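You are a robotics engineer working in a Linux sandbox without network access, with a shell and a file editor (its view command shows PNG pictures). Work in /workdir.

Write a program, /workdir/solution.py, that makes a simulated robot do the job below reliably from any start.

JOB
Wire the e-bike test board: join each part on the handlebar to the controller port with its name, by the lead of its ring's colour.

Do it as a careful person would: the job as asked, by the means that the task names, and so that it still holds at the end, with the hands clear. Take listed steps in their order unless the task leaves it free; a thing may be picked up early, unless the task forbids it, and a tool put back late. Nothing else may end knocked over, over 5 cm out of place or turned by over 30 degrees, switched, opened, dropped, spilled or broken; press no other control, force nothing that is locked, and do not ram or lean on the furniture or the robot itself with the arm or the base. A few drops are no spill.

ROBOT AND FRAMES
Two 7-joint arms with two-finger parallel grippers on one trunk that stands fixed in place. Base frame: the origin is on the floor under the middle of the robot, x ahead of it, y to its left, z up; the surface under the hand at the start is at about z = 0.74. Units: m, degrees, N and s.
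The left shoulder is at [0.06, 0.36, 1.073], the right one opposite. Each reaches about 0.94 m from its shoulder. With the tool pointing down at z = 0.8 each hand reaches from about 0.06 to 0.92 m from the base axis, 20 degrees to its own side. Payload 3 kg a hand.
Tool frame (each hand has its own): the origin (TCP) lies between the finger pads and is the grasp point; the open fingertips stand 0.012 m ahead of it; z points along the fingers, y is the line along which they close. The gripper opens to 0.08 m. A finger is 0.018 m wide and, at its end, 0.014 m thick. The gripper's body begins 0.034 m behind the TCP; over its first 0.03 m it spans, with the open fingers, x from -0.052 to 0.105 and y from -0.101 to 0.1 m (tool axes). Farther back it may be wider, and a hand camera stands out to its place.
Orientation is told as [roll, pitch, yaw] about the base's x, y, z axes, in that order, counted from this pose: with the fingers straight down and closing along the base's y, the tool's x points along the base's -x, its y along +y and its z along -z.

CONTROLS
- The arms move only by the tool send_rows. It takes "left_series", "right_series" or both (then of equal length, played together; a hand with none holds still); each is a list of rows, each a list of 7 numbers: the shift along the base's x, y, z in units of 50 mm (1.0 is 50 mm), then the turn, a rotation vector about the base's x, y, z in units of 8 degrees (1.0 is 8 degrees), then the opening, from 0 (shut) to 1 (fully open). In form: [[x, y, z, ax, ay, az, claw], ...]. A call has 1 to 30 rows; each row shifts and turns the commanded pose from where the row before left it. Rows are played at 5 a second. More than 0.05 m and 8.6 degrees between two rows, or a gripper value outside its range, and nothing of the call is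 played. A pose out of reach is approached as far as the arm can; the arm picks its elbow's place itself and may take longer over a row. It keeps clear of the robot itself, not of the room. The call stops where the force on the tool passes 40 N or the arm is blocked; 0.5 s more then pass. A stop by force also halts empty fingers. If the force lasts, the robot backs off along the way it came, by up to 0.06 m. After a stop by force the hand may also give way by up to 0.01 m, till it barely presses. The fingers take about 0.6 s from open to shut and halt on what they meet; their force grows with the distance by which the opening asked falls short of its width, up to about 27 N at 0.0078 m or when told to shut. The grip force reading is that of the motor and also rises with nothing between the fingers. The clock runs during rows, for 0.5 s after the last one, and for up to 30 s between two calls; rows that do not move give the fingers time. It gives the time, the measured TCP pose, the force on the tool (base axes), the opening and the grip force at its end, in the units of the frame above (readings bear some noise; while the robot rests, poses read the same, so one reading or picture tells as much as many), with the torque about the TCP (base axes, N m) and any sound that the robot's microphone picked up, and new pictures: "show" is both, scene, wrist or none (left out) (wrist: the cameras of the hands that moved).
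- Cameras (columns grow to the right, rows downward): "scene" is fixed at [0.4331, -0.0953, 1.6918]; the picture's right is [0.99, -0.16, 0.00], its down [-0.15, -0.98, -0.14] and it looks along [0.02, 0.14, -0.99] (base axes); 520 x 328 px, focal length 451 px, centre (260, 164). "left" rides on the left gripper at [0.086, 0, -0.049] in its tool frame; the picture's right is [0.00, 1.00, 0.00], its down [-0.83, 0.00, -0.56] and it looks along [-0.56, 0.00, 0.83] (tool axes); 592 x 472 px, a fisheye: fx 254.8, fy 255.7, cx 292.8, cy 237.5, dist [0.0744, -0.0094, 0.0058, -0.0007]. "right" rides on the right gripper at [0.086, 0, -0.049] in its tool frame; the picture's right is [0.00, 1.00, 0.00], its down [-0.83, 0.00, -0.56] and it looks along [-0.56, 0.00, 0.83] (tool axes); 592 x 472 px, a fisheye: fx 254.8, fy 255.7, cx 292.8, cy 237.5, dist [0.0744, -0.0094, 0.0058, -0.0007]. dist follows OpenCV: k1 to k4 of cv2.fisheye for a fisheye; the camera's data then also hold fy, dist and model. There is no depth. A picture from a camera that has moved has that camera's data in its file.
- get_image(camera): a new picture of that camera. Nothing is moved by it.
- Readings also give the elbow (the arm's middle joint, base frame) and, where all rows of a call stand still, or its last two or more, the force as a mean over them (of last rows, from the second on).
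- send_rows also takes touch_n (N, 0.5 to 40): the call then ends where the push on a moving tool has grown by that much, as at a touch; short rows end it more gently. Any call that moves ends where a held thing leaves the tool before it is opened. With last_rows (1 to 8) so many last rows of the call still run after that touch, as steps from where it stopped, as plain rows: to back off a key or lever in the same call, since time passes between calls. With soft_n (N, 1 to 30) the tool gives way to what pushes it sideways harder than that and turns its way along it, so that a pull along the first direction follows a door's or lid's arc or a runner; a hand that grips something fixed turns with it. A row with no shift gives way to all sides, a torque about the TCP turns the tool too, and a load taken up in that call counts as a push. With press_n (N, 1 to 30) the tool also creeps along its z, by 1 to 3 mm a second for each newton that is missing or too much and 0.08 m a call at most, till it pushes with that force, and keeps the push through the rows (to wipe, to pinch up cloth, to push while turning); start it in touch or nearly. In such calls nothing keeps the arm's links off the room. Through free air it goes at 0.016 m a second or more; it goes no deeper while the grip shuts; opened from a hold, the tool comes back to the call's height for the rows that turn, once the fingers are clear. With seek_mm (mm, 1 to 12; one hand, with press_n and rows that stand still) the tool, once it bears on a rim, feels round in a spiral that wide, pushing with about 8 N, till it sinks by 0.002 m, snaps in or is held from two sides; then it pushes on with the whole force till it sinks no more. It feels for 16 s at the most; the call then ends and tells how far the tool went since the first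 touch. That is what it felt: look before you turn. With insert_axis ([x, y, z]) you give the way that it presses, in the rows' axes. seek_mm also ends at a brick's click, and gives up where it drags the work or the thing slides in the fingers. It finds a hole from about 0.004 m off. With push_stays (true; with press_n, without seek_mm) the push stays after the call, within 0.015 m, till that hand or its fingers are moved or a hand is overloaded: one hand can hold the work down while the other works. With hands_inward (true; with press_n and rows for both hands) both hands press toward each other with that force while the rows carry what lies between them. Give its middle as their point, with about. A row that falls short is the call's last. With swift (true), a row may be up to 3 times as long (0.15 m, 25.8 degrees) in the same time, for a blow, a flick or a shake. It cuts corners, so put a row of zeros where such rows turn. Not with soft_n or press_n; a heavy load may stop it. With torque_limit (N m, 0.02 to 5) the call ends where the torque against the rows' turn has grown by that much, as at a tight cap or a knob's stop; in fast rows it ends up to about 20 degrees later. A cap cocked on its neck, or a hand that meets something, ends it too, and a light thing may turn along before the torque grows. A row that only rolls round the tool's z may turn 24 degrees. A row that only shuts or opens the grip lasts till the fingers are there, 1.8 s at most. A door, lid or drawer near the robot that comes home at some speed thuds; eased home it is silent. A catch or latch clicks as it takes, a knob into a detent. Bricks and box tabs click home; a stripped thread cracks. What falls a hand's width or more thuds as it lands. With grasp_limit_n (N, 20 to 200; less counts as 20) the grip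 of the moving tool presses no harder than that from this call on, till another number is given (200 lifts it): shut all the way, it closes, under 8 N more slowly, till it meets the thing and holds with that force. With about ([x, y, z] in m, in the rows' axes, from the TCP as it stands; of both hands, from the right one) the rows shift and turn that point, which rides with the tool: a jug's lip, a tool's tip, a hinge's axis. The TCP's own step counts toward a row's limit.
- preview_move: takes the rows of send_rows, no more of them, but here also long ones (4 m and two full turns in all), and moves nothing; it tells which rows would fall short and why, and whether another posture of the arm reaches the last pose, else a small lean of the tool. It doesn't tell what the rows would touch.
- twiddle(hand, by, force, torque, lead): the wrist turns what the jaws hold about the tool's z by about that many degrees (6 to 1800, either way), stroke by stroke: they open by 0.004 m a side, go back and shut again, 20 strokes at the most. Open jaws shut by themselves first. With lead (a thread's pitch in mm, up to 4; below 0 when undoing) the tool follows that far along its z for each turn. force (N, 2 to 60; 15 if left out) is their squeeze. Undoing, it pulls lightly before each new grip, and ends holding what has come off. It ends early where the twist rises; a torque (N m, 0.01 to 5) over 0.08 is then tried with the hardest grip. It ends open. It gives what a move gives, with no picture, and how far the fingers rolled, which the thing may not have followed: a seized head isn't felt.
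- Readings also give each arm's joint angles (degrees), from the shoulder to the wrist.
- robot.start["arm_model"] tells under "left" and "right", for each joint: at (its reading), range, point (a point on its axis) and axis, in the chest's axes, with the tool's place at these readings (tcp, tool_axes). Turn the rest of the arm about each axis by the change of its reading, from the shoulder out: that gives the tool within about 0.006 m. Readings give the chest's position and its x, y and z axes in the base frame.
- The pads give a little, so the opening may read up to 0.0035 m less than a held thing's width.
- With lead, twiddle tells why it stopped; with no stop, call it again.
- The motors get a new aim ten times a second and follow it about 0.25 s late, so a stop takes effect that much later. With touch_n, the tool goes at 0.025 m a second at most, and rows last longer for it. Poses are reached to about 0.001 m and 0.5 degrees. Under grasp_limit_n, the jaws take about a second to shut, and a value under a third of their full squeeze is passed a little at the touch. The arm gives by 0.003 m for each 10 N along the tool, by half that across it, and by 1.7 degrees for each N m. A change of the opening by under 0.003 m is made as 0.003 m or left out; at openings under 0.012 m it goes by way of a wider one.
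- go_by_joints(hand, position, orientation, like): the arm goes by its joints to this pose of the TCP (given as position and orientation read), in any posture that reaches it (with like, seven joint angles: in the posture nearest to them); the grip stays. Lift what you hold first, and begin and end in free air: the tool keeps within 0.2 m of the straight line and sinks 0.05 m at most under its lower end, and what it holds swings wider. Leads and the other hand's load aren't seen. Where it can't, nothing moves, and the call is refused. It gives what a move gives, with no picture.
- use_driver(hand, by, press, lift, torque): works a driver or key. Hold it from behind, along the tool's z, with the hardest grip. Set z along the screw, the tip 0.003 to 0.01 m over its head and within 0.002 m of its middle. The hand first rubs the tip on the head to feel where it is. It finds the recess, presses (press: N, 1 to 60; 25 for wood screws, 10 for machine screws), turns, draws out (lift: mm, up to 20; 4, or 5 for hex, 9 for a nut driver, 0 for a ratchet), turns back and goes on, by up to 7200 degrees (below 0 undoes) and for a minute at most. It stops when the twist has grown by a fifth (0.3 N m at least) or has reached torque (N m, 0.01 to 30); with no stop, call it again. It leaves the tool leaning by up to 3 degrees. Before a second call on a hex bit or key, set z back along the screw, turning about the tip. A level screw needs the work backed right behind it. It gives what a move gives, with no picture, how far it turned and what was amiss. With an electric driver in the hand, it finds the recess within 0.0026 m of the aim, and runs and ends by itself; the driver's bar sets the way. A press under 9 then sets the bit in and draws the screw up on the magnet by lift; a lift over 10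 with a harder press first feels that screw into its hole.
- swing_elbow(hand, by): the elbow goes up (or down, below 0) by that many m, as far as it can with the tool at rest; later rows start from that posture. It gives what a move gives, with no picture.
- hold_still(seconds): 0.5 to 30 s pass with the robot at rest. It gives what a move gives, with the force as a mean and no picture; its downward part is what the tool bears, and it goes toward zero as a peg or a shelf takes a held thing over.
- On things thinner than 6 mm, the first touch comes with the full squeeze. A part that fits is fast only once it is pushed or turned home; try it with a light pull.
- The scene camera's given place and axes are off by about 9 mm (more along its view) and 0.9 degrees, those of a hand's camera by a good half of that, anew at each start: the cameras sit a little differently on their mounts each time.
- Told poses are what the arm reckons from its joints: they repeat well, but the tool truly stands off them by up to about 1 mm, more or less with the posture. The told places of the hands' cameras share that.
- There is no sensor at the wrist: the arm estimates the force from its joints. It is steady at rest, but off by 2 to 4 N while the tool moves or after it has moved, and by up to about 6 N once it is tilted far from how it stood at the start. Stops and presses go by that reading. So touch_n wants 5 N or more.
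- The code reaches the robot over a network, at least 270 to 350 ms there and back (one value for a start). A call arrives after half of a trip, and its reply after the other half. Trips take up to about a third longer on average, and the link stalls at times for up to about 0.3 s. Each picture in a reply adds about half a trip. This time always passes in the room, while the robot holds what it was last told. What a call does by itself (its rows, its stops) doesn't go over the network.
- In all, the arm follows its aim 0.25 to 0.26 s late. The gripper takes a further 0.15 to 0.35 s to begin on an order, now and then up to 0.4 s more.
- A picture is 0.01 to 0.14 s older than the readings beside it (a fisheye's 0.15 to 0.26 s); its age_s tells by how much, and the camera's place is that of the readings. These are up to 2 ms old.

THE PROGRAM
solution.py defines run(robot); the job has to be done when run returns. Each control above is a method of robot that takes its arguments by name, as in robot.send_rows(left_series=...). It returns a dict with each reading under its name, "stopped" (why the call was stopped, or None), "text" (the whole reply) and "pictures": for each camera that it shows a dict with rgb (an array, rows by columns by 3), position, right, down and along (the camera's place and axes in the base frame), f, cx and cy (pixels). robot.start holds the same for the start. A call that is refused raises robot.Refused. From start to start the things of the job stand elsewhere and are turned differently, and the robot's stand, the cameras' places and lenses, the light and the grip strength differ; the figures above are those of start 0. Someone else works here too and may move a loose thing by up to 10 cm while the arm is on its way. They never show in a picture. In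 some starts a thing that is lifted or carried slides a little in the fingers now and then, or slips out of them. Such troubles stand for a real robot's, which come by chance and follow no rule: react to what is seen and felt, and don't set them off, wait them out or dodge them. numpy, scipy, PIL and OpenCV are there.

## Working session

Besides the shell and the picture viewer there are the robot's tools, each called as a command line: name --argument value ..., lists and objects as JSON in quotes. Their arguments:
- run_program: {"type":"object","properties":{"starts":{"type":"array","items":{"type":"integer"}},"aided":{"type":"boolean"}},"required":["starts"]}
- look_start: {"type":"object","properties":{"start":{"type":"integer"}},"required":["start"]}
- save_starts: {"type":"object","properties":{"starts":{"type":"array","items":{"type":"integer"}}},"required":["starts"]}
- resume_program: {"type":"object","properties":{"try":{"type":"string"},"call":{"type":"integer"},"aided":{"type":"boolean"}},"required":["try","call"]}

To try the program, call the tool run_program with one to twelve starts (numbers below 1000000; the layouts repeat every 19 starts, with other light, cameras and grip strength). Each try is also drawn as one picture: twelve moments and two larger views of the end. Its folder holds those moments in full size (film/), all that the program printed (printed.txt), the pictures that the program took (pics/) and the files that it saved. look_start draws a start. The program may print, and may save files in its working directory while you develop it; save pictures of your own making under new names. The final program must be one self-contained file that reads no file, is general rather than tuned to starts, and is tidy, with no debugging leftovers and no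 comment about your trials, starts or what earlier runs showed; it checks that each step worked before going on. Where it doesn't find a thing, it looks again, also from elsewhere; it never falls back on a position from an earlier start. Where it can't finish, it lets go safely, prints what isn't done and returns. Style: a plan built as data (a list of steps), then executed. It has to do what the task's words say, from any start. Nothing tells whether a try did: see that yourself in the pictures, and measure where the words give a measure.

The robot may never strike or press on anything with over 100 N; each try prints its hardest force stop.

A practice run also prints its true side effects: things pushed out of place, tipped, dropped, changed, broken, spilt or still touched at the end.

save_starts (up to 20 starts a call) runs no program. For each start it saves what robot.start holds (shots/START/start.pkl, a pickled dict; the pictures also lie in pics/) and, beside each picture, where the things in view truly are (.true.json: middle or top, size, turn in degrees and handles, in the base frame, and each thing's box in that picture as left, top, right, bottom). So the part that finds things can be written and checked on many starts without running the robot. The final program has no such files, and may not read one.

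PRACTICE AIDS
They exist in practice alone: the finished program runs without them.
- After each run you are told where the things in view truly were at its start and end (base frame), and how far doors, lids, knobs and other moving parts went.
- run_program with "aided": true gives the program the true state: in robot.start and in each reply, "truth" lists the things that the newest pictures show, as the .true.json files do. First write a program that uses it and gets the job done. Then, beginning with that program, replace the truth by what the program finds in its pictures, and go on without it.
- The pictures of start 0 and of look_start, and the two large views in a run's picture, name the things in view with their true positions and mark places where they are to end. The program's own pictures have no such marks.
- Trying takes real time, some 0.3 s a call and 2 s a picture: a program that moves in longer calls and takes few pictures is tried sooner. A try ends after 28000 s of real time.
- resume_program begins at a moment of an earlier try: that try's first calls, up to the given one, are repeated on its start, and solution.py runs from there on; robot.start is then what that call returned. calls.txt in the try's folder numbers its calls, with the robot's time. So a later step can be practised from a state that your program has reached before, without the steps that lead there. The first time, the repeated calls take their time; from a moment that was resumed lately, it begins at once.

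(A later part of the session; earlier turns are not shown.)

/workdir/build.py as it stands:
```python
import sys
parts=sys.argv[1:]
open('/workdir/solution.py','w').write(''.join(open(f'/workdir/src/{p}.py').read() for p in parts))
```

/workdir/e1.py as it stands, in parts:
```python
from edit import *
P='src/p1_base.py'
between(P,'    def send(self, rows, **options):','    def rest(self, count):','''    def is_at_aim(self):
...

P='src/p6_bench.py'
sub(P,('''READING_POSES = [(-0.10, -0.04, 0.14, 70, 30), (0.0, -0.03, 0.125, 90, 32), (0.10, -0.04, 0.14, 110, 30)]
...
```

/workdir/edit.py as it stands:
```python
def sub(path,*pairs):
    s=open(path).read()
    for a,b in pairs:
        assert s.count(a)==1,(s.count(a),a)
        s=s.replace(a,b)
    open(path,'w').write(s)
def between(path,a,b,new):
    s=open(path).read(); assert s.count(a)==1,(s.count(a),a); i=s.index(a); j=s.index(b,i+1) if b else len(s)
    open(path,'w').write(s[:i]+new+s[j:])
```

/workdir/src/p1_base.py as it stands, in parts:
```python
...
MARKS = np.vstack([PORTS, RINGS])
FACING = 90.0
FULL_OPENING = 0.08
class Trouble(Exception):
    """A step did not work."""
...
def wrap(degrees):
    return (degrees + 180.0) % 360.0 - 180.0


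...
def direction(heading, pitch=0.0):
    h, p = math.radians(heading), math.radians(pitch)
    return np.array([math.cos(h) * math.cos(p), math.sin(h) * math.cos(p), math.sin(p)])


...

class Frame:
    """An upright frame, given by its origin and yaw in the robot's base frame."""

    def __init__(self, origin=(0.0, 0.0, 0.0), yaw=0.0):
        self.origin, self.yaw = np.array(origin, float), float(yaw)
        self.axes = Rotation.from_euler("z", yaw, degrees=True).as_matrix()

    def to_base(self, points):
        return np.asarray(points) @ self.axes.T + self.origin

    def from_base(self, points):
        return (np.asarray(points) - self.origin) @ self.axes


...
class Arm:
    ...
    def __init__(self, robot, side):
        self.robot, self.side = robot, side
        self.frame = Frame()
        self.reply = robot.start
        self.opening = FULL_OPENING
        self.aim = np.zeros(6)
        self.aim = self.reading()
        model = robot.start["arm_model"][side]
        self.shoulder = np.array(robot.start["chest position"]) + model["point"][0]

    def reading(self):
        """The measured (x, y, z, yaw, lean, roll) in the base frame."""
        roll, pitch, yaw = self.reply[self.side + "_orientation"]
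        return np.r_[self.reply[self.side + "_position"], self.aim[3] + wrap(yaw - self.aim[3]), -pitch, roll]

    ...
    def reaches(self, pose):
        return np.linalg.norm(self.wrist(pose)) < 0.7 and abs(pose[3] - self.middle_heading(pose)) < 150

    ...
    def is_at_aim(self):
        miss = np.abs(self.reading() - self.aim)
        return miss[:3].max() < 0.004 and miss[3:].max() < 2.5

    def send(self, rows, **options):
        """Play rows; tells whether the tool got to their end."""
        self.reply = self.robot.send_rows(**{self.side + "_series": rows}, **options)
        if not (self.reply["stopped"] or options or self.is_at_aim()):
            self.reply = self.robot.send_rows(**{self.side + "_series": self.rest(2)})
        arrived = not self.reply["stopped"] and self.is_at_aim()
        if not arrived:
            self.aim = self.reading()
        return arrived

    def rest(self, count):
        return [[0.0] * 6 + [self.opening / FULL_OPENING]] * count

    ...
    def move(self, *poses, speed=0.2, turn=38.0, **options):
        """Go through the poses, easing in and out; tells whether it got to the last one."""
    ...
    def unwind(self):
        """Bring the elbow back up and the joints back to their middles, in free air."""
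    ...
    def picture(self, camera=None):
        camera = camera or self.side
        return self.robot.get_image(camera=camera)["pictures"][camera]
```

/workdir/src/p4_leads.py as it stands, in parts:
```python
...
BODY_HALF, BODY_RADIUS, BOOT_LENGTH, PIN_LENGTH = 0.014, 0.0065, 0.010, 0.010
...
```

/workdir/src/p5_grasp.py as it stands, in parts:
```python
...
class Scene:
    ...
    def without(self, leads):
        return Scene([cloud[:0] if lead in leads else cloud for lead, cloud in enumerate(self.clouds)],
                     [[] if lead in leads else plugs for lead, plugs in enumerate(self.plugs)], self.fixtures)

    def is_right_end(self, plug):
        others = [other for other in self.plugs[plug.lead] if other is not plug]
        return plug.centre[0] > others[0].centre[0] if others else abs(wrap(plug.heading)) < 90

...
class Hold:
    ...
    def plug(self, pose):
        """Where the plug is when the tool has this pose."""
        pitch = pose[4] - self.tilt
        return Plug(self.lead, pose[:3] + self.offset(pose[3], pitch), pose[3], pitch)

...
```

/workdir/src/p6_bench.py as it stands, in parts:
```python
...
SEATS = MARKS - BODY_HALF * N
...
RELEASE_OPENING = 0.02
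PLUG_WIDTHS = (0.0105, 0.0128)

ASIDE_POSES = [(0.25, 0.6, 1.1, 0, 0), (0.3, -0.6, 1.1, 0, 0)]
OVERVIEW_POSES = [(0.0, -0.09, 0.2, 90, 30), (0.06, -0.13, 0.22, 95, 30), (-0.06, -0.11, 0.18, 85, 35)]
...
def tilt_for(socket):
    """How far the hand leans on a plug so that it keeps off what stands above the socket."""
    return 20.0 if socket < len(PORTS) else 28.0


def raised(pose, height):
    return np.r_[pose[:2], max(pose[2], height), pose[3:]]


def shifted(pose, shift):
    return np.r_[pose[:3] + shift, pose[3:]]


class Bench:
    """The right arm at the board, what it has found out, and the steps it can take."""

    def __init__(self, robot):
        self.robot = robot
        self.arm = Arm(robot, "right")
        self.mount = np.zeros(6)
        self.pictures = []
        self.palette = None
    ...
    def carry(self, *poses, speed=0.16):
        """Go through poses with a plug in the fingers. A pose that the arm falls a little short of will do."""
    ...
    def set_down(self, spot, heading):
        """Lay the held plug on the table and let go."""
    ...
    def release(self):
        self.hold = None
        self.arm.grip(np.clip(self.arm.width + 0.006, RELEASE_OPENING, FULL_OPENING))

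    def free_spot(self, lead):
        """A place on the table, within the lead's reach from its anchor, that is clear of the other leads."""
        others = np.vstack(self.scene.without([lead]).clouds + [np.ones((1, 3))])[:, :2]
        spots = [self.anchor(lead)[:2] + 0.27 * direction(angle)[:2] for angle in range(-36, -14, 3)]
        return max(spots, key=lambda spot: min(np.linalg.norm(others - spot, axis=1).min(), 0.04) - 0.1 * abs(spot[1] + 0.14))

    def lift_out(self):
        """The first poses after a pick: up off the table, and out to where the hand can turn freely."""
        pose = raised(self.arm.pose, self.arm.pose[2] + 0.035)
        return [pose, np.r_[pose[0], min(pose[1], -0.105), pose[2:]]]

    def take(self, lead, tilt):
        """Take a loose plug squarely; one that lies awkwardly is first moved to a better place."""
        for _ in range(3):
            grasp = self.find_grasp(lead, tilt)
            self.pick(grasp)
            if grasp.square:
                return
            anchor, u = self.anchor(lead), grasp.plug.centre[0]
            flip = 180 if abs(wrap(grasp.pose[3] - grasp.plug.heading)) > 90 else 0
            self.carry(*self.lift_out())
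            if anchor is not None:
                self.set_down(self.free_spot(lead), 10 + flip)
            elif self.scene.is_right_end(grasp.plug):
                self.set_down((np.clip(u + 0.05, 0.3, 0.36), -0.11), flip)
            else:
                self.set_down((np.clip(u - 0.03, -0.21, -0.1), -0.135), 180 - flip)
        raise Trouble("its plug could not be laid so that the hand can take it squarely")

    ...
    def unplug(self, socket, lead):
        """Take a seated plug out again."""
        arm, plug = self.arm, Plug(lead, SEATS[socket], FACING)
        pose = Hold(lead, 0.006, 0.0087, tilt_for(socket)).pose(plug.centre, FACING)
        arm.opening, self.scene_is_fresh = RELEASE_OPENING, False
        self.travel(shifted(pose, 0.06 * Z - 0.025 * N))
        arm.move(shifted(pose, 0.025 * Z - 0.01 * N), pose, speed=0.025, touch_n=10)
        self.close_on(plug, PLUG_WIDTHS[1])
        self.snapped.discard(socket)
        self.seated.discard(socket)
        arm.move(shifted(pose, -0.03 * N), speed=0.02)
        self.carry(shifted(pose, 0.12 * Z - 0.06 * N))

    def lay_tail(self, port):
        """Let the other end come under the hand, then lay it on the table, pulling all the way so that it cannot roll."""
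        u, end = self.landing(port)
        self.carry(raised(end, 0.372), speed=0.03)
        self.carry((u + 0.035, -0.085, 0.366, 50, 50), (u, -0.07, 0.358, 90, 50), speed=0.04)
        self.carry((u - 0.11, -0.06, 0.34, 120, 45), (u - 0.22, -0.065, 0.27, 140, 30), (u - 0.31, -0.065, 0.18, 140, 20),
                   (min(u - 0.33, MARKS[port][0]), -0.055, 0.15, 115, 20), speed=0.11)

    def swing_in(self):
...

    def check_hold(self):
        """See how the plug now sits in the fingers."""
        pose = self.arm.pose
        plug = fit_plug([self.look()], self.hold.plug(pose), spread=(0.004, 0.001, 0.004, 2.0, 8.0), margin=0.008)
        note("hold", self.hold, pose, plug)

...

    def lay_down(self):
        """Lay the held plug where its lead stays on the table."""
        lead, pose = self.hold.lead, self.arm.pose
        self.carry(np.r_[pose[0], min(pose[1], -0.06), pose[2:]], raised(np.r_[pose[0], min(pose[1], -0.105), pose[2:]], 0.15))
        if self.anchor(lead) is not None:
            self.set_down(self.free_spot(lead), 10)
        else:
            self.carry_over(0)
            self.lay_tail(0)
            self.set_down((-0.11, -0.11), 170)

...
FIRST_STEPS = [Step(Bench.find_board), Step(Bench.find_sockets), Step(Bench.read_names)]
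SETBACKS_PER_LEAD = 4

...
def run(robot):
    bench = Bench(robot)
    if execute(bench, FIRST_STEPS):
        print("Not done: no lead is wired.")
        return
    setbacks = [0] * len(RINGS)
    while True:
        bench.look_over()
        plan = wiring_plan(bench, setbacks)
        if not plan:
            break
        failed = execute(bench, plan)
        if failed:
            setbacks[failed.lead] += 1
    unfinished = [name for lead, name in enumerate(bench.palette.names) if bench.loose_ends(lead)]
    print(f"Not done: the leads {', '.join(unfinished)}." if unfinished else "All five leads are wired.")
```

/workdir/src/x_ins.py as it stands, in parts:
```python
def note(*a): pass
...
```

```bash
cd /workdir && cat > e2.py <<'EOF'
from edit import *
P='src/p1_base.py'
between(P,'    def send(self, rows, **options):','    def rest(self, count):','''    def play(self, rows, **options):
        self.reply = self.robot.send_rows(**{self.side + "_series": rows}, **options)
        self.heard += "".join(line for line in self.reply["text"].splitlines() if line.startswith("heard"))

    def send(self, rows, **options):
        """Play rows; tells whether the tool got to their end."""
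        self.play(rows, **options)
        if not (self.reply["stopped"] or options or self.is_at_aim()):
            self.play(self.rest(2))
        arrived = not self.reply["stopped"] and self.is_at_aim()
        if not arrived:
            self.aim = self.reading()
        return arrived

    def push(self, along, force, seconds, **options):
        """Press along a direction of the frame."""
        self.play(self.rest(round(seconds / self.ROW_TIME)), press_n=force, insert_axis=(self.frame.axes @ along).tolist(),
                  **options)
        self.aim = self.reading()

    def withdraw(self, *shifts, speed):
        """Leave a contact for free air, where the reading tells the commanded pose again."""
        pose = self.pose
        self.move(*(shifted(pose, shift) for shift in shifts), speed=speed)
        self.aim = self.reading()

''')
sub(P,('''        self.opening = FULL_OPENING
''','''        self.opening = FULL_OPENING
        self.heard = ""
'''),('''class Frame:''','''def raised(pose, height):
    return np.r_[pose[:2], max(pose[2], height), pose[3:]]


def shifted(pose, shift):
    return np.r_[pose[:3] + shift, pose[3:]]


class Frame:'''))
P='src/p6_bench.py'
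between(P,'def raised(pose, height):','class Bench:','')
between(P,'    def check_hold(self):','    def lay_down(self):','''    def push_home(self, socket, force, seek):
        """Push the held plug in, feeling for the hole first if its pin meets the rim; tells whether it snapped in."""
        arm, home = self.arm, self.hold.pose(SEATS[socket], FACING)
        self.carry(shifted(home, -(PIN_LENGTH + 0.004) * N), speed=0.03)
        arm.heard = ""
        arm.push(N, 10, 2.0)
        note("touch", round(1e3 * (home[1] - arm.pose[1]), 1))
        if "snap" not in arm.heard and home[1] - arm.pose[1] > ON_THE_RIM:
            arm.push(N, force, 0.4, seek_mm=seek)
        if "snap" not in arm.heard and home[1] - arm.pose[1] <= ON_THE_RIM:
            arm.push(N, force, 1.2)
        note("seek", socket, home, arm.pose, home, arm.heard)
        return "snap" in arm.heard

    def plug_in(self, socket):
        for force, seek in ((24, 4), (27, 7), (30, 10)):
            note("hold", self.hold, self.arm.pose, self.arm.picture() and None)
            if self.push_home(socket, force, seek):
                self.snapped.add(socket)
                self.seated.add(socket)
                self.release()
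                self.arm.withdraw(0.03 * Z - 0.012 * N, 0.1 * Z - 0.045 * N, speed=0.12)
                return
            self.arm.withdraw(-0.014 * N, speed=0.03)
        raise Trouble("the plug did not snap in")

''')
sub(P,('''PLUG_WIDTHS = (0.0105, 0.0128)
''','''PLUG_WIDTHS = (0.0105, 0.0128)
ON_THE_RIM = 0.006
'''),('''        arm.move(shifted(pose, -0.03 * N), speed=0.02)
''','''        arm.withdraw(-0.03 * N, speed=0.02)
'''),('''                   (min(u - 0.33, MARKS[port][0]), -0.055, 0.15, 115, 20), speed=0.11)
''','''                   (min(u - 0.33, MARKS[port][0] - 0.048), -0.065, 0.15, 140, 20), speed=0.11)
'''),('''        """Let the other end come under the hand, then lay it on the table, pulling all the way so that it cannot roll."""
''','''        """Let the other end come under the hand, lay it on the table, and drag it in to where it can stay."""
'''),('SETBACKS_PER_LEAD = 4','SETBACKS_PER_LEAD = 6'))
between(P,'    def free_spot(self, lead):','    def lift_out(self):','''    def free_spot(self, lead, spots, wish, heading):
        """Of some places for a plug, one near `wish` that the hand reaches well and that is clear of the other leads."""
        others = np.vstack(self.scene.without([lead]).clouds + [np.ones((1, 3))])[:, :2]

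        def merit(spot):
            clearance = min(np.linalg.norm(others - spot - ahead * direction(heading)[:2], axis=1).min()
                            for ahead in (-0.015, 0.0, 0.015))
            reached = self.arm.reaches(np.r_[spot + 0.01 * direction(heading)[:2], 0.015, heading, tilt_for(0)])
            return reached + min(clearance, 0.035) - 0.1 * np.linalg.norm((spot - wish) * (1, 2))

        return max(np.array(spots), key=merit)

    def rest_free_end(self, flip=0):
        """Lay down the free end of a lead that is plugged in at its other end."""
        anchor = self.anchor(self.hold.lead)[:2]
        spots = [anchor + 0.27 * direction(angle)[:2] for angle in range(-36, -14, 3)]
        self.set_down(self.free_spot(self.hold.lead, spots, spots[3], 10), 10 + flip)

    def relocate(self, grasp):
        """Move a plug that was pinched anyhow to where it can be taken squarely."""
        lead, u = grasp.plug.lead, grasp.plug.centre[0]
        flip = 180 if abs(wrap(grasp.pose[3] - grasp.plug.heading)) > 90 else 0
        lanes = np.arange(-0.1, -0.165, -0.01)
        self.carry(*self.lift_out())
        if self.anchor(lead) is not None:
            self.rest_free_end(flip)
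        elif self.scene.is_right_end(grasp.plug):
            spots = list(itertools.product(np.arange(0.24, 0.37, 0.02), lanes))
            self.set_down(self.free_spot(lead, spots, (np.clip(u + 0.05, 0.3, 0.36), -0.11), 0), flip)
        else:
            spots = list(itertools.product(np.arange(-0.21, -0.09, 0.02), lanes))
            self.set_down(self.free_spot(lead, spots, (np.clip(u - 0.03, -0.21, -0.1), -0.135), 180), 180 - flip)

''')
between(P,'            anchor, u = self.anchor(lead), grasp.plug.centre[0]','        raise Trouble("its plug could not be laid','''            self.relocate(grasp)
''')
sub(P,('''            self.set_down(self.free_spot(lead), 10)
''','''            self.rest_free_end()
'''),('''    unfinished = [''','''    bench.arm.unwind()
    unfinished = ['''))
sub('tl.py',("""fit {rel(q['centre'])} p{q['pitch']:.0f} {q['score']:.2f}\"""",'"'))
EOF
python e2.py && python build.py p1_base p2_board p3_read p4_leads p5_grasp p6_bench dev_rec && python -c "import solution"
```

```text
(no output)
```

run_program --starts '[106,107,108,109,110,111,112,113,98,99,105,102]' --aided true

```text
start 106: the program ran to its end; ended at 1199 s after 522 calls; force stops 0; side effects: none; picture: runs/027_start106/film.png
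truly, at the start (base frame, m): orange lead middle [0.551, -0.101, 0.743]; orange plug middle [0.412, 0.01, 0.746], turned 51.0 degrees; orange plug middle [0.69, -0.212, 0.746], turned -129.0 degrees; yellow lead middle [0.541, 0.04, 0.743]; yellow plug middle [0.417, 0.168, 0.746], turned 44.0 degrees; yellow plug middle [0.664, -0.087, 0.746], turned -136.0 degrees; green lead middle [0.449, -0.073, 0.743]; green plug middle [0.33, 0.059, 0.746], turned 42.0 degrees; green plug middle [0.567, -0.206, 0.746], turned -138.0 degrees; blue lead middle [0.489, -0.032, 0.744]; blue plug middle [0.364, 0.093, 0.746], turned 45.0 degrees; blue plug middle [0.615, -0.158, 0.747], turned -135.0 degrees; red lead middle [0.596, -0.073, 0.743]; red plug middle [0.454, 0.035, 0.746], turned 53.0 degrees; red plug middle [0.738, -0.18, 0.746], turned -127.0 degrees
truly, at the end (base frame, m): orange lead middle [0.444, 0.084, 0.8]; orange plug middle [0.465, 0.218, 0.835], turned -45.0 degrees; orange plug middle [0.534, 0.075, 0.78], turned -45.0 degrees; yellow lead middle [0.475, 0.047, 0.8]; yellow plug middle [0.532, 0.15, 0.835], turned -45.0 degrees; yellow plug middle [0.506, 0.103, 0.78], turned -45.0 degrees; green lead middle [0.545, 0.027, 0.8]; green plug middle [0.619, -0.01, 0.779], turned -49.0 degrees; green plug middle [0.6, 0.083, 0.835], turned 134.0 degrees; blue lead middle [0.577, -0.043, 0.782]; blue plug middle [0.667, 0.016, 0.835], turned 136.0 degrees; blue plug middle [0.563, 0.046, 0.78], turned 135.0 degrees; red lead middle [0.611, -0.084, 0.793]; red plug middle [0.591, 0.018, 0.78], turned -45.0 degrees; red plug middle [0.734, -0.051, 0.835], turned -45.0 degrees
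Setback with the orange lead (take): the fingers did not close on the plug alone.
Setback with the red lead (take): no plug of it lies where the hand can take it.
Setback with the red lead (unplug): the fingers did not close on the plug alone.
Setback with the yellow lead (take): a finger came down on something.
All five leads are wired.
real s 2254 cpu 97 sim 1198.6

start 107: the program ran to its end; ended at 744 s after 308 calls; force stops 0; side effects: none; picture: runs/027_start107/film.png
truly, at the start (base frame, m): orange lead middle [0.507, -0.099, 0.743]; orange plug middle [0.377, 0.022, 0.746], turned 47.0 degrees; orange plug middle [0.636, -0.221, 0.746], turned -133.0 degrees; yellow lead middle [0.525, 0.059, 0.746]; yellow plug middle [0.39, 0.173, 0.746], turned 46.0 degrees; yellow plug middle [0.676, -0.033, 0.758], turned -112.0 degrees; green lead middle [0.441, -0.067, 0.743]; green plug middle [0.316, 0.06, 0.746], turned 45.0 degrees; green plug middle [0.566, -0.193, 0.746], turned -135.0 degrees; blue lead middle [0.591, -0.024, 0.746]; blue plug middle [0.486, 0.119, 0.746], turned -149.0 degrees; blue plug middle [0.721, -0.144, 0.746], turned 52.0 degrees; red lead middle [0.557, -0.076, 0.743]; red plug middle [0.443, 0.061, 0.746], turned 40.0 degrees; red plug middle [0.672, -0.212, 0.746], turned -140.0 degrees
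truly, at the end (base frame, m): orange lead middle [0.436, 0.088, 0.798]; orange plug middle [0.465, 0.218, 0.835], turned -45.0 degrees; orange plug middle [0.534, 0.075, 0.78], turned -45.0 degrees; yellow lead middle [0.47, 0.051, 0.792]; yellow plug middle [0.506, 0.103, 0.779], turned -45.0 degrees; yellow plug middle [0.532, 0.15, 0.835], turned -44.0 degrees; green lead middle [0.563, -0.032, 0.789]; green plug middle [0.599, 0.083, 0.835], turned -45.0 degrees; green plug middle [0.619, -0.01, 0.78], turned -45.0 degrees; blue lead middle [0.558, -0.039, 0.788]; blue plug middle [0.667, 0.016, 0.835], turned -45.0 degrees; blue plug middle [0.563, 0.046, 0.779], turned -44.0 degrees; red lead middle [0.613, -0.081, 0.781]; red plug middle [0.733, -0.052, 0.834], turned -45.0 degrees; red plug middle [0.591, 0.018, 0.78], turned -44.0 degrees
All five leads are wired.
real s 1396 cpu 46 sim 743.8

start 108: the program ran to its end; ended at 646 s after 284 calls; force stops 0; side effects: none; picture: runs/027_start108/film.png
truly, at the start (base frame, m): orange lead middle [0.502, -0.105, 0.743]; orange plug middle [0.374, 0.019, 0.746], turned 45.0 degrees; orange plug middle [0.628, -0.23, 0.746], turned -135.0 degrees; yellow lead middle [0.532, 0.023, 0.743]; yellow plug middle [0.409, 0.152, 0.746], turned 44.0 degrees; yellow plug middle [0.655, -0.105, 0.746], turned -136.0 degrees; green lead middle [0.446, -0.071, 0.743]; green plug middle [0.321, 0.056, 0.746], turned 44.0 degrees; green plug middle [0.569, -0.199, 0.746], turned -136.0 degrees; blue lead middle [0.48, -0.026, 0.743]; blue plug middle [0.355, 0.101, 0.746], turned 44.0 degrees; blue plug middle [0.604, -0.153, 0.746], turned -136.0 degrees; red lead middle [0.565, -0.074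, 0.743]; red plug middle [0.434, 0.046, 0.746], turned 48.0 degrees; red plug middle [0.696, -0.193, 0.746], turned -132.0 degrees
truly, at the end (base frame, m): orange lead middle [0.44, 0.085, 0.8]; orange plug middle [0.465, 0.218, 0.835], turned -45.0 degrees; orange plug middle [0.534, 0.075, 0.779], turned -45.0 degrees; yellow lead middle [0.469, 0.05, 0.8]; yellow plug middle [0.532, 0.15, 0.835], turned -45.0 degrees; yellow plug middle [0.506, 0.103, 0.781], turned -44.0 degrees; green lead middle [0.583, -0.038, 0.794]; green plug middle [0.599, 0.083, 0.835], turned -45.0 degrees; green plug middle [0.619, -0.01, 0.779], turned -45.0 degrees; blue lead middle [0.559, -0.038, 0.785]; blue plug middle [0.667, 0.016, 0.835], turned -45.0 degrees; blue plug middle [0.562, 0.047, 0.78], turned -47.0 degrees; red lead middle [0.605, -0.082, 0.793]; red plug middle [0.734, -0.051, 0.835], turned -45.0 degrees; red plug middle [0.591, 0.018, 0.78], turned -45.0 degrees
All five leads are wired.
real s 1186 cpu 37 sim 646.2

start 109: the program ran to its end; ended at 1125 s after 450 calls; force stops 3, the hardest at 40 N; side effects: none; picture: runs/027_start109/film.png
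truly, at the start (base frame, m): orange lead middle [0.53, -0.117, 0.743]; orange plug middle [0.4, 0.005, 0.746], turned 47.0 degrees; orange plug middle [0.659, -0.239, 0.746], turned -133.0 degrees; yellow lead middle [0.537, 0.019, 0.743]; yellow plug middle [0.413, 0.147, 0.746], turned 44.0 degrees; yellow plug middle [0.66, -0.109, 0.746], turned -136.0 degrees; green lead middle [0.415, -0.047, 0.743]; green plug middle [0.291, 0.08, 0.746], turned 44.0 degrees; green plug middle [0.539, -0.175, 0.746], turned -136.0 degrees; blue lead middle [0.475, -0.013, 0.743]; blue plug middle [0.349, 0.113, 0.746], turned 45.0 degrees; blue plug middle [0.601, -0.138, 0.746], turned -135.0 degrees; red lead middle [0.543, -0.049, 0.743]; red plug middle [0.422, 0.081, 0.746], turned 43.0 degrees; red plug middle [0.664, -0.179, 0.746], turned -137.0 degrees
truly, at the end (base frame, m): orange lead middle [0.438, 0.082, 0.798]; orange plug middle [0.463, 0.215, 0.835], turned -44.0 degrees; orange plug middle [0.535, 0.074, 0.78], turned 138.0 degrees; yellow lead middle [0.472, 0.048, 0.802]; yellow plug middle [0.506, 0.102, 0.781], turned -44.0 degrees; yellow plug middle [0.532, 0.15, 0.836], turned -45.0 degrees; green lead middle [0.581, -0.042, 0.793]; green plug middle [0.598, 0.081, 0.834], turned -43.0 degrees; green plug middle [0.619, -0.01, 0.779], turned -45.0 degrees; blue lead middle [0.561, -0.039, 0.785]; blue plug middle [0.667, 0.016, 0.835], turned -45.0 degrees; blue plug middle [0.563, 0.046, 0.779], turned -44.0 degrees; red lead middle [0.607, -0.084, 0.795]; red plug middle [0.734, -0.052, 0.835], turned -43.0 degrees; red plug middle [0.591, 0.017, 0.78], turned -43.0 degrees
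Setback with the yellow lead (plug_in): the plug did not snap in.
Setback with the orange lead (take): its plug could not be laid so that the hand can take it squarely.
Setback with the orange lead (take): the hand was held up on its way.
All five leads are wired.
real s 2115 cpu 62 sim 1125.3

start 110: the program ran to its end; ended at 819 s after 366 calls; force stops 0; side effects: none; picture: runs/027_start110/film.png
truly, at the start (base frame, m): orange lead middle [0.529, -0.148, 0.744]; orange plug middle [0.418, -0.01, 0.746], turned 38.0 degrees; orange plug middle [0.648, -0.28, 0.746], turned -138.0 degrees; yellow lead middle [0.563, 0.007, 0.743]; yellow plug middle [0.432, 0.126, 0.746], turned 45.0 degrees; yellow plug middle [0.681, -0.122, 0.747], turned -145.0 degrees; green lead middle [0.464, -0.073, 0.743]; green plug middle [0.328, 0.039, 0.746], turned 45.0 degrees; green plug middle [0.606, -0.178, 0.746], turned -130.0 degrees; blue lead middle [0.556, -0.116, 0.743]; blue plug middle [0.438, 0.017, 0.746], turned 42.0 degrees; blue plug middle [0.675, -0.248, 0.746], turned -139.0 degrees; red lead middle [0.656, -0.083, 0.743]; red plug middle [0.538, 0.048, 0.747], turned 36.0 degrees; red plug middle [0.782, -0.208, 0.746], turned -135.0 degrees
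truly, at the end (base frame, m): orange lead middle [0.473, 0.051, 0.799]; orange plug middle [0.5, 0.182, 0.835], turned -45.0 degrees; orange plug middle [0.57, 0.039, 0.78], turned -46.0 degrees; yellow lead middle [0.507, 0.014, 0.797]; yellow plug middle [0.568, 0.115, 0.835], turned -45.0 degrees; yellow plug middle [0.541, 0.068, 0.78], turned -45.0 degrees; green lead middle [0.616, -0.073, 0.795]; green plug middle [0.635, 0.048, 0.835], turned -44.0 degrees; green plug middle [0.655, -0.045, 0.78], turned -45.0 degrees; blue lead middle [0.605, -0.072, 0.774]; blue plug middle [0.702, -0.02, 0.835], turned -44.0 degrees; blue plug middle [0.598, 0.011, 0.78], turned -45.0 degrees; red lead middle [0.642, -0.117, 0.786]; red plug middle [0.769, -0.087, 0.834], turned -44.0 degrees; red plug middle [0.626, -0.017, 0.779], turned -45.0 degrees
Setback with the green lead (take): no plug of it lies where the hand can take it.
All five leads are wired.
real s 1623 cpu 56 sim 818.6

start 111: the program ran to its end; ended at 1382 s after 537 calls; force stops 0; side effects: none; picture: runs/027_start111/film.png
truly, at the start (base frame, m): orange lead middle [0.447, -0.027, 0.743]; orange plug middle [0.321, 0.098, 0.746], turned 45.0 degrees; orange plug middle [0.573, -0.153, 0.746], turned -135.0 degrees; yellow lead middle [0.489, 0.081, 0.743]; yellow plug middle [0.361, 0.204, 0.746], turned 46.0 degrees; yellow plug middle [0.616, -0.042, 0.746], turned -134.0 degrees; green lead middle [0.379, -0.031, 0.743]; green plug middle [0.253, 0.094, 0.746], turned 45.0 degrees; green plug middle [0.505, -0.157, 0.746], turned -135.0 degrees; blue lead middle [0.44, 0.023, 0.743]; blue plug middle [0.314, 0.148, 0.746], turned 45.0 degrees; blue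 plug middle [0.566, -0.103, 0.746], turned -135.0 degrees; red lead middle [0.546, -0.014, 0.743]; red plug middle [0.407, 0.097, 0.746], turned 51.0 degrees; red plug middle [0.685, -0.125, 0.746], turned -129.0 degrees
truly, at the end (base frame, m): orange lead middle [0.397, 0.162, 0.778]; orange plug middle [0.499, 0.11, 0.779], turned 45.0 degrees; orange plug middle [0.43, 0.253, 0.835], turned 141.0 degrees; yellow lead middle [0.439, 0.088, 0.781]; yellow plug middle [0.497, 0.185, 0.834], turned -42.0 degrees; yellow plug middle [0.471, 0.138, 0.78], turned -44.0 degrees; green lead middle [0.548, -0.005, 0.792]; green plug middle [0.563, 0.115, 0.835], turned -41.0 degrees; green plug middle [0.584, 0.025, 0.78], turned -45.0 degrees; blue lead middle [0.525, -0.004, 0.782]; blue plug middle [0.631, 0.051, 0.834], turned -43.0 degrees; blue plug middle [0.527, 0.082, 0.779], turned -45.0 degrees; red lead middle [0.426, -0.047, 0.736]; red plug middle [0.351, -0.09, 0.617], turned 172.0 degrees; red plug middle [0.555, 0.053, 0.779], turned -16.0 degrees
Setback with the orange lead (plug_in): the plug did not snap in.
Setback with the red lead (plug_in): the plug did not snap in.
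Setback with the red lead (plug_in): the plug did not snap in.
Setback with the red lead (take): no plug of it lies where the hand can take it.
Setback with the red lead (unplug): the fingers did not close on the plug alone.
Setback with the red lead (unplug): the plug slipped out of the fingers.
Setback with the red lead (take): no plug of it lies where the hand can take it.
Not done: the leads red.
real s 2697 cpu 64 sim 1382.0

start 112: the program ran to its end; ended at 762 s after 333 calls; force stops 0; side effects: none; picture: runs/027_start112/film.png
truly, at the start (base frame, m): orange lead middle [0.529, -0.122, 0.744]; orange plug middle [0.4, 0.0, 0.746], turned 46.0 degrees; orange plug middle [0.644, -0.253, 0.746], turned -147.0 degrees; yellow lead middle [0.587, -0.008, 0.743]; yellow plug middle [0.465, 0.122, 0.746], turned 43.0 degrees; yellow plug middle [0.709, -0.137, 0.746], turned -137.0 degrees; green lead middle [0.472, -0.09, 0.744]; green plug middle [0.349, 0.034, 0.746], turned 39.0 degrees; green plug middle [0.589, -0.218, 0.747], turned -148.0 degrees; blue lead middle [0.497, -0.061, 0.743]; blue plug middle [0.369, 0.062, 0.746], turned 46.0 degrees; blue plug middle [0.626, -0.184, 0.746], turned -134.0 degrees; red lead middle [0.571, -0.064, 0.743]; red plug middle [0.439, 0.055, 0.746], turned 48.0 degrees; red plug middle [0.703, -0.182, 0.746], turned -132.0 degrees
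truly, at the end (base frame, m): orange lead middle [0.466, 0.078, 0.789]; orange plug middle [0.501, 0.182, 0.834], turned 136.0 degrees; orange plug middle [0.57, 0.039, 0.78], turned 135.0 degrees; yellow lead middle [0.505, 0.016, 0.789]; yellow plug middle [0.568, 0.115, 0.834], turned -43.0 degrees; yellow plug middle [0.541, 0.068, 0.78], turned -45.0 degrees; green lead middle [0.618, -0.072, 0.791]; green plug middle [0.635, 0.048, 0.835], turned -44.0 degrees; green plug middle [0.654, -0.045, 0.78], turned -45.0 degrees; blue lead middle [0.596, -0.073, 0.783]; blue plug middle [0.702, -0.019, 0.835], turned -44.0 degrees; blue plug middle [0.598, 0.011, 0.78], turned -45.0 degrees; red lead middle [0.642, -0.117, 0.789]; red plug middle [0.769, -0.086, 0.835], turned -45.0 degrees; red plug middle [0.626, -0.017, 0.779], turned -45.0 degrees
Setback with the green lead (plug_in): the plug did not snap in.
All five leads are wired.
real s 1409 cpu 56 sim 761.8

start 113: the program ran to its end; ended at 747 s after 300 calls; force stops 0; side effects: none; picture: runs/027_start113/film.png
truly, at the start (base frame, m): orange lead middle [0.544, -0.14, 0.743]; orange plug middle [0.42, -0.013, 0.746], turned 44.0 degrees; orange plug middle [0.669, -0.267, 0.746], turned -136.0 degrees; yellow lead middle [0.62, -0.066, 0.743]; yellow plug middle [0.494, 0.06, 0.746], turned 42.0 degrees; yellow plug middle [0.745, -0.191, 0.746], turned -135.0 degrees; green lead middle [0.467, -0.099, 0.743]; green plug middle [0.34, 0.026, 0.746], turned 45.0 degrees; green plug middle [0.593, -0.224, 0.746], turned -135.0 degrees; blue lead middle [0.508, -0.06, 0.743]; blue plug middle [0.384, 0.066, 0.746], turned 45.0 degrees; blue plug middle [0.633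, -0.187, 0.746], turned -135.0 degrees; red lead middle [0.577, 0.0, 0.743]; red plug middle [0.449, 0.123, 0.746], turned 46.0 degrees; red plug middle [0.704, -0.124, 0.746], turned -134.0 degrees
truly, at the end (base frame, m): orange lead middle [0.481, 0.05, 0.794]; orange plug middle [0.5, 0.182, 0.834], turned -45.0 degrees; orange plug middle [0.57, 0.039, 0.779], turned -45.0 degrees; yellow lead middle [0.507, 0.014, 0.795]; yellow plug middle [0.568, 0.114, 0.836], turned -43.0 degrees; yellow plug middle [0.541, 0.068, 0.78], turned -45.0 degrees; green lead middle [0.618, -0.074, 0.795]; green plug middle [0.635, 0.048, 0.835], turned -44.0 degrees; green plug middle [0.654, -0.046, 0.78], turned -45.0 degrees; blue lead middle [0.597, -0.075, 0.783]; blue plug middle [0.702, -0.02, 0.835], turned -44.0 degrees; blue plug middle [0.598, 0.011, 0.779], turned -45.0 degrees; red lead middle [0.643, -0.12, 0.792]; red plug middle [0.769, -0.086, 0.835], turned -45.0 degrees; red plug middle [0.626, -0.017, 0.779], turned -45.0 degrees
All five leads are wired.
real s 1423 cpu 41 sim 747.2

start 98: the program ran to its end; ended at 882 s after 401 calls; force stops 1, the hardest at 40 N; side effects: none; picture: runs/027_start98/film.png
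truly, at the start (base frame, m): orange lead middle [0.577, -0.081, 0.743]; orange plug middle [0.448, 0.042, 0.746], turned 46.0 degrees; orange plug middle [0.705, -0.204, 0.746], turned -134.0 degrees; yellow lead middle [0.633, 0.019, 0.743]; yellow plug middle [0.511, 0.149, 0.746], turned 43.0 degrees; yellow plug middle [0.755, -0.11, 0.746], turned -137.0 degrees; green lead middle [0.509, -0.049, 0.743]; green plug middle [0.381, 0.074, 0.746], turned 46.0 degrees; green plug middle [0.637, -0.172, 0.746], turned -134.0 degrees; blue lead middle [0.53, -0.009, 0.743]; blue plug middle [0.406, 0.119, 0.746], turned 44.0 degrees; blue plug middle [0.654, -0.137, 0.746], turned -136.0 degrees; red lead middle [0.68, -0.077, 0.743]; red plug middle [0.586, 0.074, 0.747], turned 34.0 degrees; red plug middle [0.776, -0.228, 0.746], turned -146.0 degrees
truly, at the end (base frame, m): orange lead middle [0.511, 0.085, 0.801]; orange plug middle [0.536, 0.218, 0.835], turned -45.0 degrees; orange plug middle [0.605, 0.075, 0.779], turned -45.0 degrees; yellow lead middle [0.542, 0.05, 0.8]; yellow plug middle [0.603, 0.15, 0.835], turned -45.0 degrees; yellow plug middle [0.577, 0.103, 0.78], turned -45.0 degrees; green lead middle [0.654, -0.038, 0.793]; green plug middle [0.67, 0.083, 0.835], turned -44.0 degrees; green plug middle [0.69, -0.01, 0.779], turned -45.0 degrees; blue lead middle [0.631, -0.039, 0.785]; blue plug middle [0.737, 0.016, 0.835], turned -45.0 degrees; blue plug middle [0.633, 0.046, 0.78], turned -45.0 degrees; red lead middle [0.674, -0.078, 0.792]; red plug middle [0.805, -0.051, 0.835], turned -45.0 degrees; red plug middle [0.662, 0.018, 0.78], turned -45.0 degrees
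Setback with the blue lead (take): no plug of it lies where the hand can take it.
Setback with the yellow lead (plug_in): the plug did not snap in.
All five leads are wired.
real s 1640 cpu 62 sim 881.9

start 99: the program ran to its end; ended at 1295 s after 500 calls; force stops 0; side effects: none; picture: runs/027_start99/film.png
truly, at the start (base frame, m): orange lead middle [0.553, -0.062, 0.743]; orange plug middle [0.428, 0.063, 0.746], turned 45.0 degrees; orange plug middle [0.679, -0.188, 0.746], turned -135.0 degrees; yellow lead middle [0.574, 0.039, 0.744]; yellow plug middle [0.459, 0.162, 0.746], turned 58.0 degrees; yellow plug middle [0.591, -0.121, 0.747], turned 165.0 degrees; green lead middle [0.495, -0.077, 0.743]; green plug middle [0.369, 0.049, 0.746], turned 45.0 degrees; green plug middle [0.621, -0.202, 0.746], turned -135.0 degrees; blue lead middle [0.546, -0.013, 0.743]; blue plug middle [0.42, 0.113, 0.746], turned 45.0 degrees; blue plug middle [0.672, -0.138, 0.746], turned -135.0 degrees; red lead middle [0.654, -0.021, 0.743]; red plug middle [0.541, 0.116, 0.747], turned 36.0 degrees; red plug middle [0.782, -0.144, 0.746], turned -130.0 degrees
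truly, at the end (base frame, m): orange lead middle [0.512, 0.084, 0.805]; orange plug middle [0.536, 0.217, 0.835], turned -45.0 degrees; orange plug middle [0.605, 0.075, 0.78], turned -45.0 degrees; yellow lead middle [0.583, 0.064, 0.803]; yellow plug middle [0.603, 0.15, 0.836], turned -51.0 degrees; yellow plug middle [0.576, 0.101, 0.78], turned -43.0 degrees; green lead middle [0.663, -0.037, 0.794]; green plug middle [0.69, -0.01, 0.781], turned -47.0 degrees; green plug middle [0.67, 0.083, 0.835], turned -43.0 degrees; blue lead middle [0.641, -0.037, 0.773]; blue plug middle [0.737, 0.015, 0.834], turned -42.0 degrees; blue plug middle [0.633, 0.046, 0.78], turned -44.0 degrees; red lead middle [0.675, -0.082, 0.796]; red plug middle [0.805, -0.051, 0.835], turned -45.0 degrees; red plug middle [0.661, 0.018, 0.781], turned -46.0 degrees
Setback with the green lead (plug_in): the plug did not snap in.
Setback with the yellow lead (plug_in): the plug did not snap in.
Setback with the green lead (take): no plug of it lies where the hand can take it.
Setback with the green lead (take): no plug of it lies where the hand can take it.
All five leads are wired.
real s 2375 cpu 75 sim 1294.5

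start 105: the program ran to its end; ended at 1106 s after 436 calls; force stops 0; side effects: none; picture: runs/027_start105/film.png
truly, at the start (base frame, m): orange lead middle [0.627, -0.129, 0.743]; orange plug middle [0.492, -0.012, 0.747], turned 52.0 degrees; orange plug middle [0.753, -0.254, 0.746], turned -136.0 degrees; yellow lead middle [0.611, 0.036, 0.743]; yellow plug middle [0.48, 0.156, 0.746], turned 48.0 degrees; yellow plug middle [0.743, -0.084, 0.746], turned -132.0 degrees; green lead middle [0.498, -0.048, 0.743]; green plug middle [0.369, 0.074, 0.746], turned 47.0 degrees; green plug middle [0.617, -0.179, 0.746], turned -142.0 degrees; blue lead middle [0.571, -0.09, 0.743]; blue plug middle [0.463, 0.051, 0.747], turned 37.0 degrees; blue plug middle [0.681, -0.23, 0.747], turned -144.0 degrees; red lead middle [0.551, 0.003, 0.743]; red plug middle [0.426, 0.13, 0.746], turned 44.0 degrees; red plug middle [0.676, -0.124, 0.746], turned -136.0 degrees
truly, at the end (base frame, m): orange lead middle [0.507, 0.087, 0.802]; orange plug middle [0.536, 0.217, 0.836], turned -45.0 degrees; orange plug middle [0.605, 0.075, 0.78], turned -45.0 degrees; yellow lead middle [0.538, 0.051, 0.795]; yellow plug middle [0.603, 0.15, 0.835], turned -43.0 degrees; yellow plug middle [0.576, 0.103, 0.78], turned -45.0 degrees; green lead middle [0.629, -0.027, 0.78]; green plug middle [0.67, 0.083, 0.834], turned -44.0 degrees; green plug middle [0.69, -0.01, 0.78], turned -46.0 degrees; blue lead middle [0.639, -0.039, 0.777]; blue plug middle [0.738, 0.016, 0.835], turned -44.0 degrees; blue plug middle [0.633, 0.046, 0.78], turned -45.0 degrees; red lead middle [0.675, -0.082, 0.797]; red plug middle [0.804, -0.051, 0.836], turned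 -46.0 degrees; red plug middle [0.662, 0.018, 0.781], turned -45.0 degrees
Setback with the orange lead (take): its plug could not be laid so that the hand can take it squarely.
All five leads are wired.
real s 1975 cpu 64 sim 1106.1

start 102: the program ran to its end; ended at 689 s after 306 calls; force stops 0; side effects: none; picture: runs/027_start102/film.png
truly, at the start (base frame, m): orange lead middle [0.732, -0.111, 0.743]; orange plug middle [0.578, -0.022, 0.746], turned 57.0 degrees; orange plug middle [0.887, -0.197, 0.746], turned -120.0 degrees; yellow lead middle [0.66, 0.032, 0.743]; yellow plug middle [0.538, 0.161, 0.746], turned 44.0 degrees; yellow plug middle [0.784, -0.095, 0.746], turned -135.0 degrees; green lead middle [0.633, -0.108, 0.743]; green plug middle [0.5, 0.011, 0.746], turned 48.0 degrees; green plug middle [0.764, -0.227, 0.746], turned -132.0 degrees; blue lead middle [0.595, -0.017, 0.745]; blue plug middle [0.464, 0.103, 0.746], turned 48.0 degrees; blue plug middle [0.719, -0.144, 0.747], turned -137.0 degrees; red lead middle [0.718, -0.006, 0.743]; red plug middle [0.592, 0.119, 0.746], turned 46.0 degrees; red plug middle [0.843, -0.134, 0.746], turned -135.0 degrees
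truly, at the end (base frame, m): orange lead middle [0.581, 0.086, 0.798]; orange plug middle [0.607, 0.218, 0.835], turned -45.0 degrees; orange plug middle [0.676, 0.075, 0.779], turned -45.0 degrees; yellow lead middle [0.611, 0.05, 0.797]; yellow plug middle [0.674, 0.15, 0.835], turned -45.0 degrees; yellow plug middle [0.647, 0.103, 0.779], turned -45.0 degrees; green lead middle [0.724, -0.038, 0.796]; green plug middle [0.741, 0.083, 0.835], turned -45.0 degrees; green plug middle [0.761, -0.01, 0.78], turned -45.0 degrees; blue lead middle [0.701, -0.038, 0.785]; blue plug middle [0.808, 0.016, 0.835], turned -45.0 degrees; blue plug middle [0.704, 0.046, 0.78], turned -45.0 degrees; red lead middle [0.747, -0.082, 0.793]; red plug middle [0.875, -0.051, 0.835], turned -44.0 degrees; red plug middle [0.732, 0.018, 0.78], turned -45.0 degrees
All five leads are wired.
real s 1279 cpu 45 sim 688.9
```

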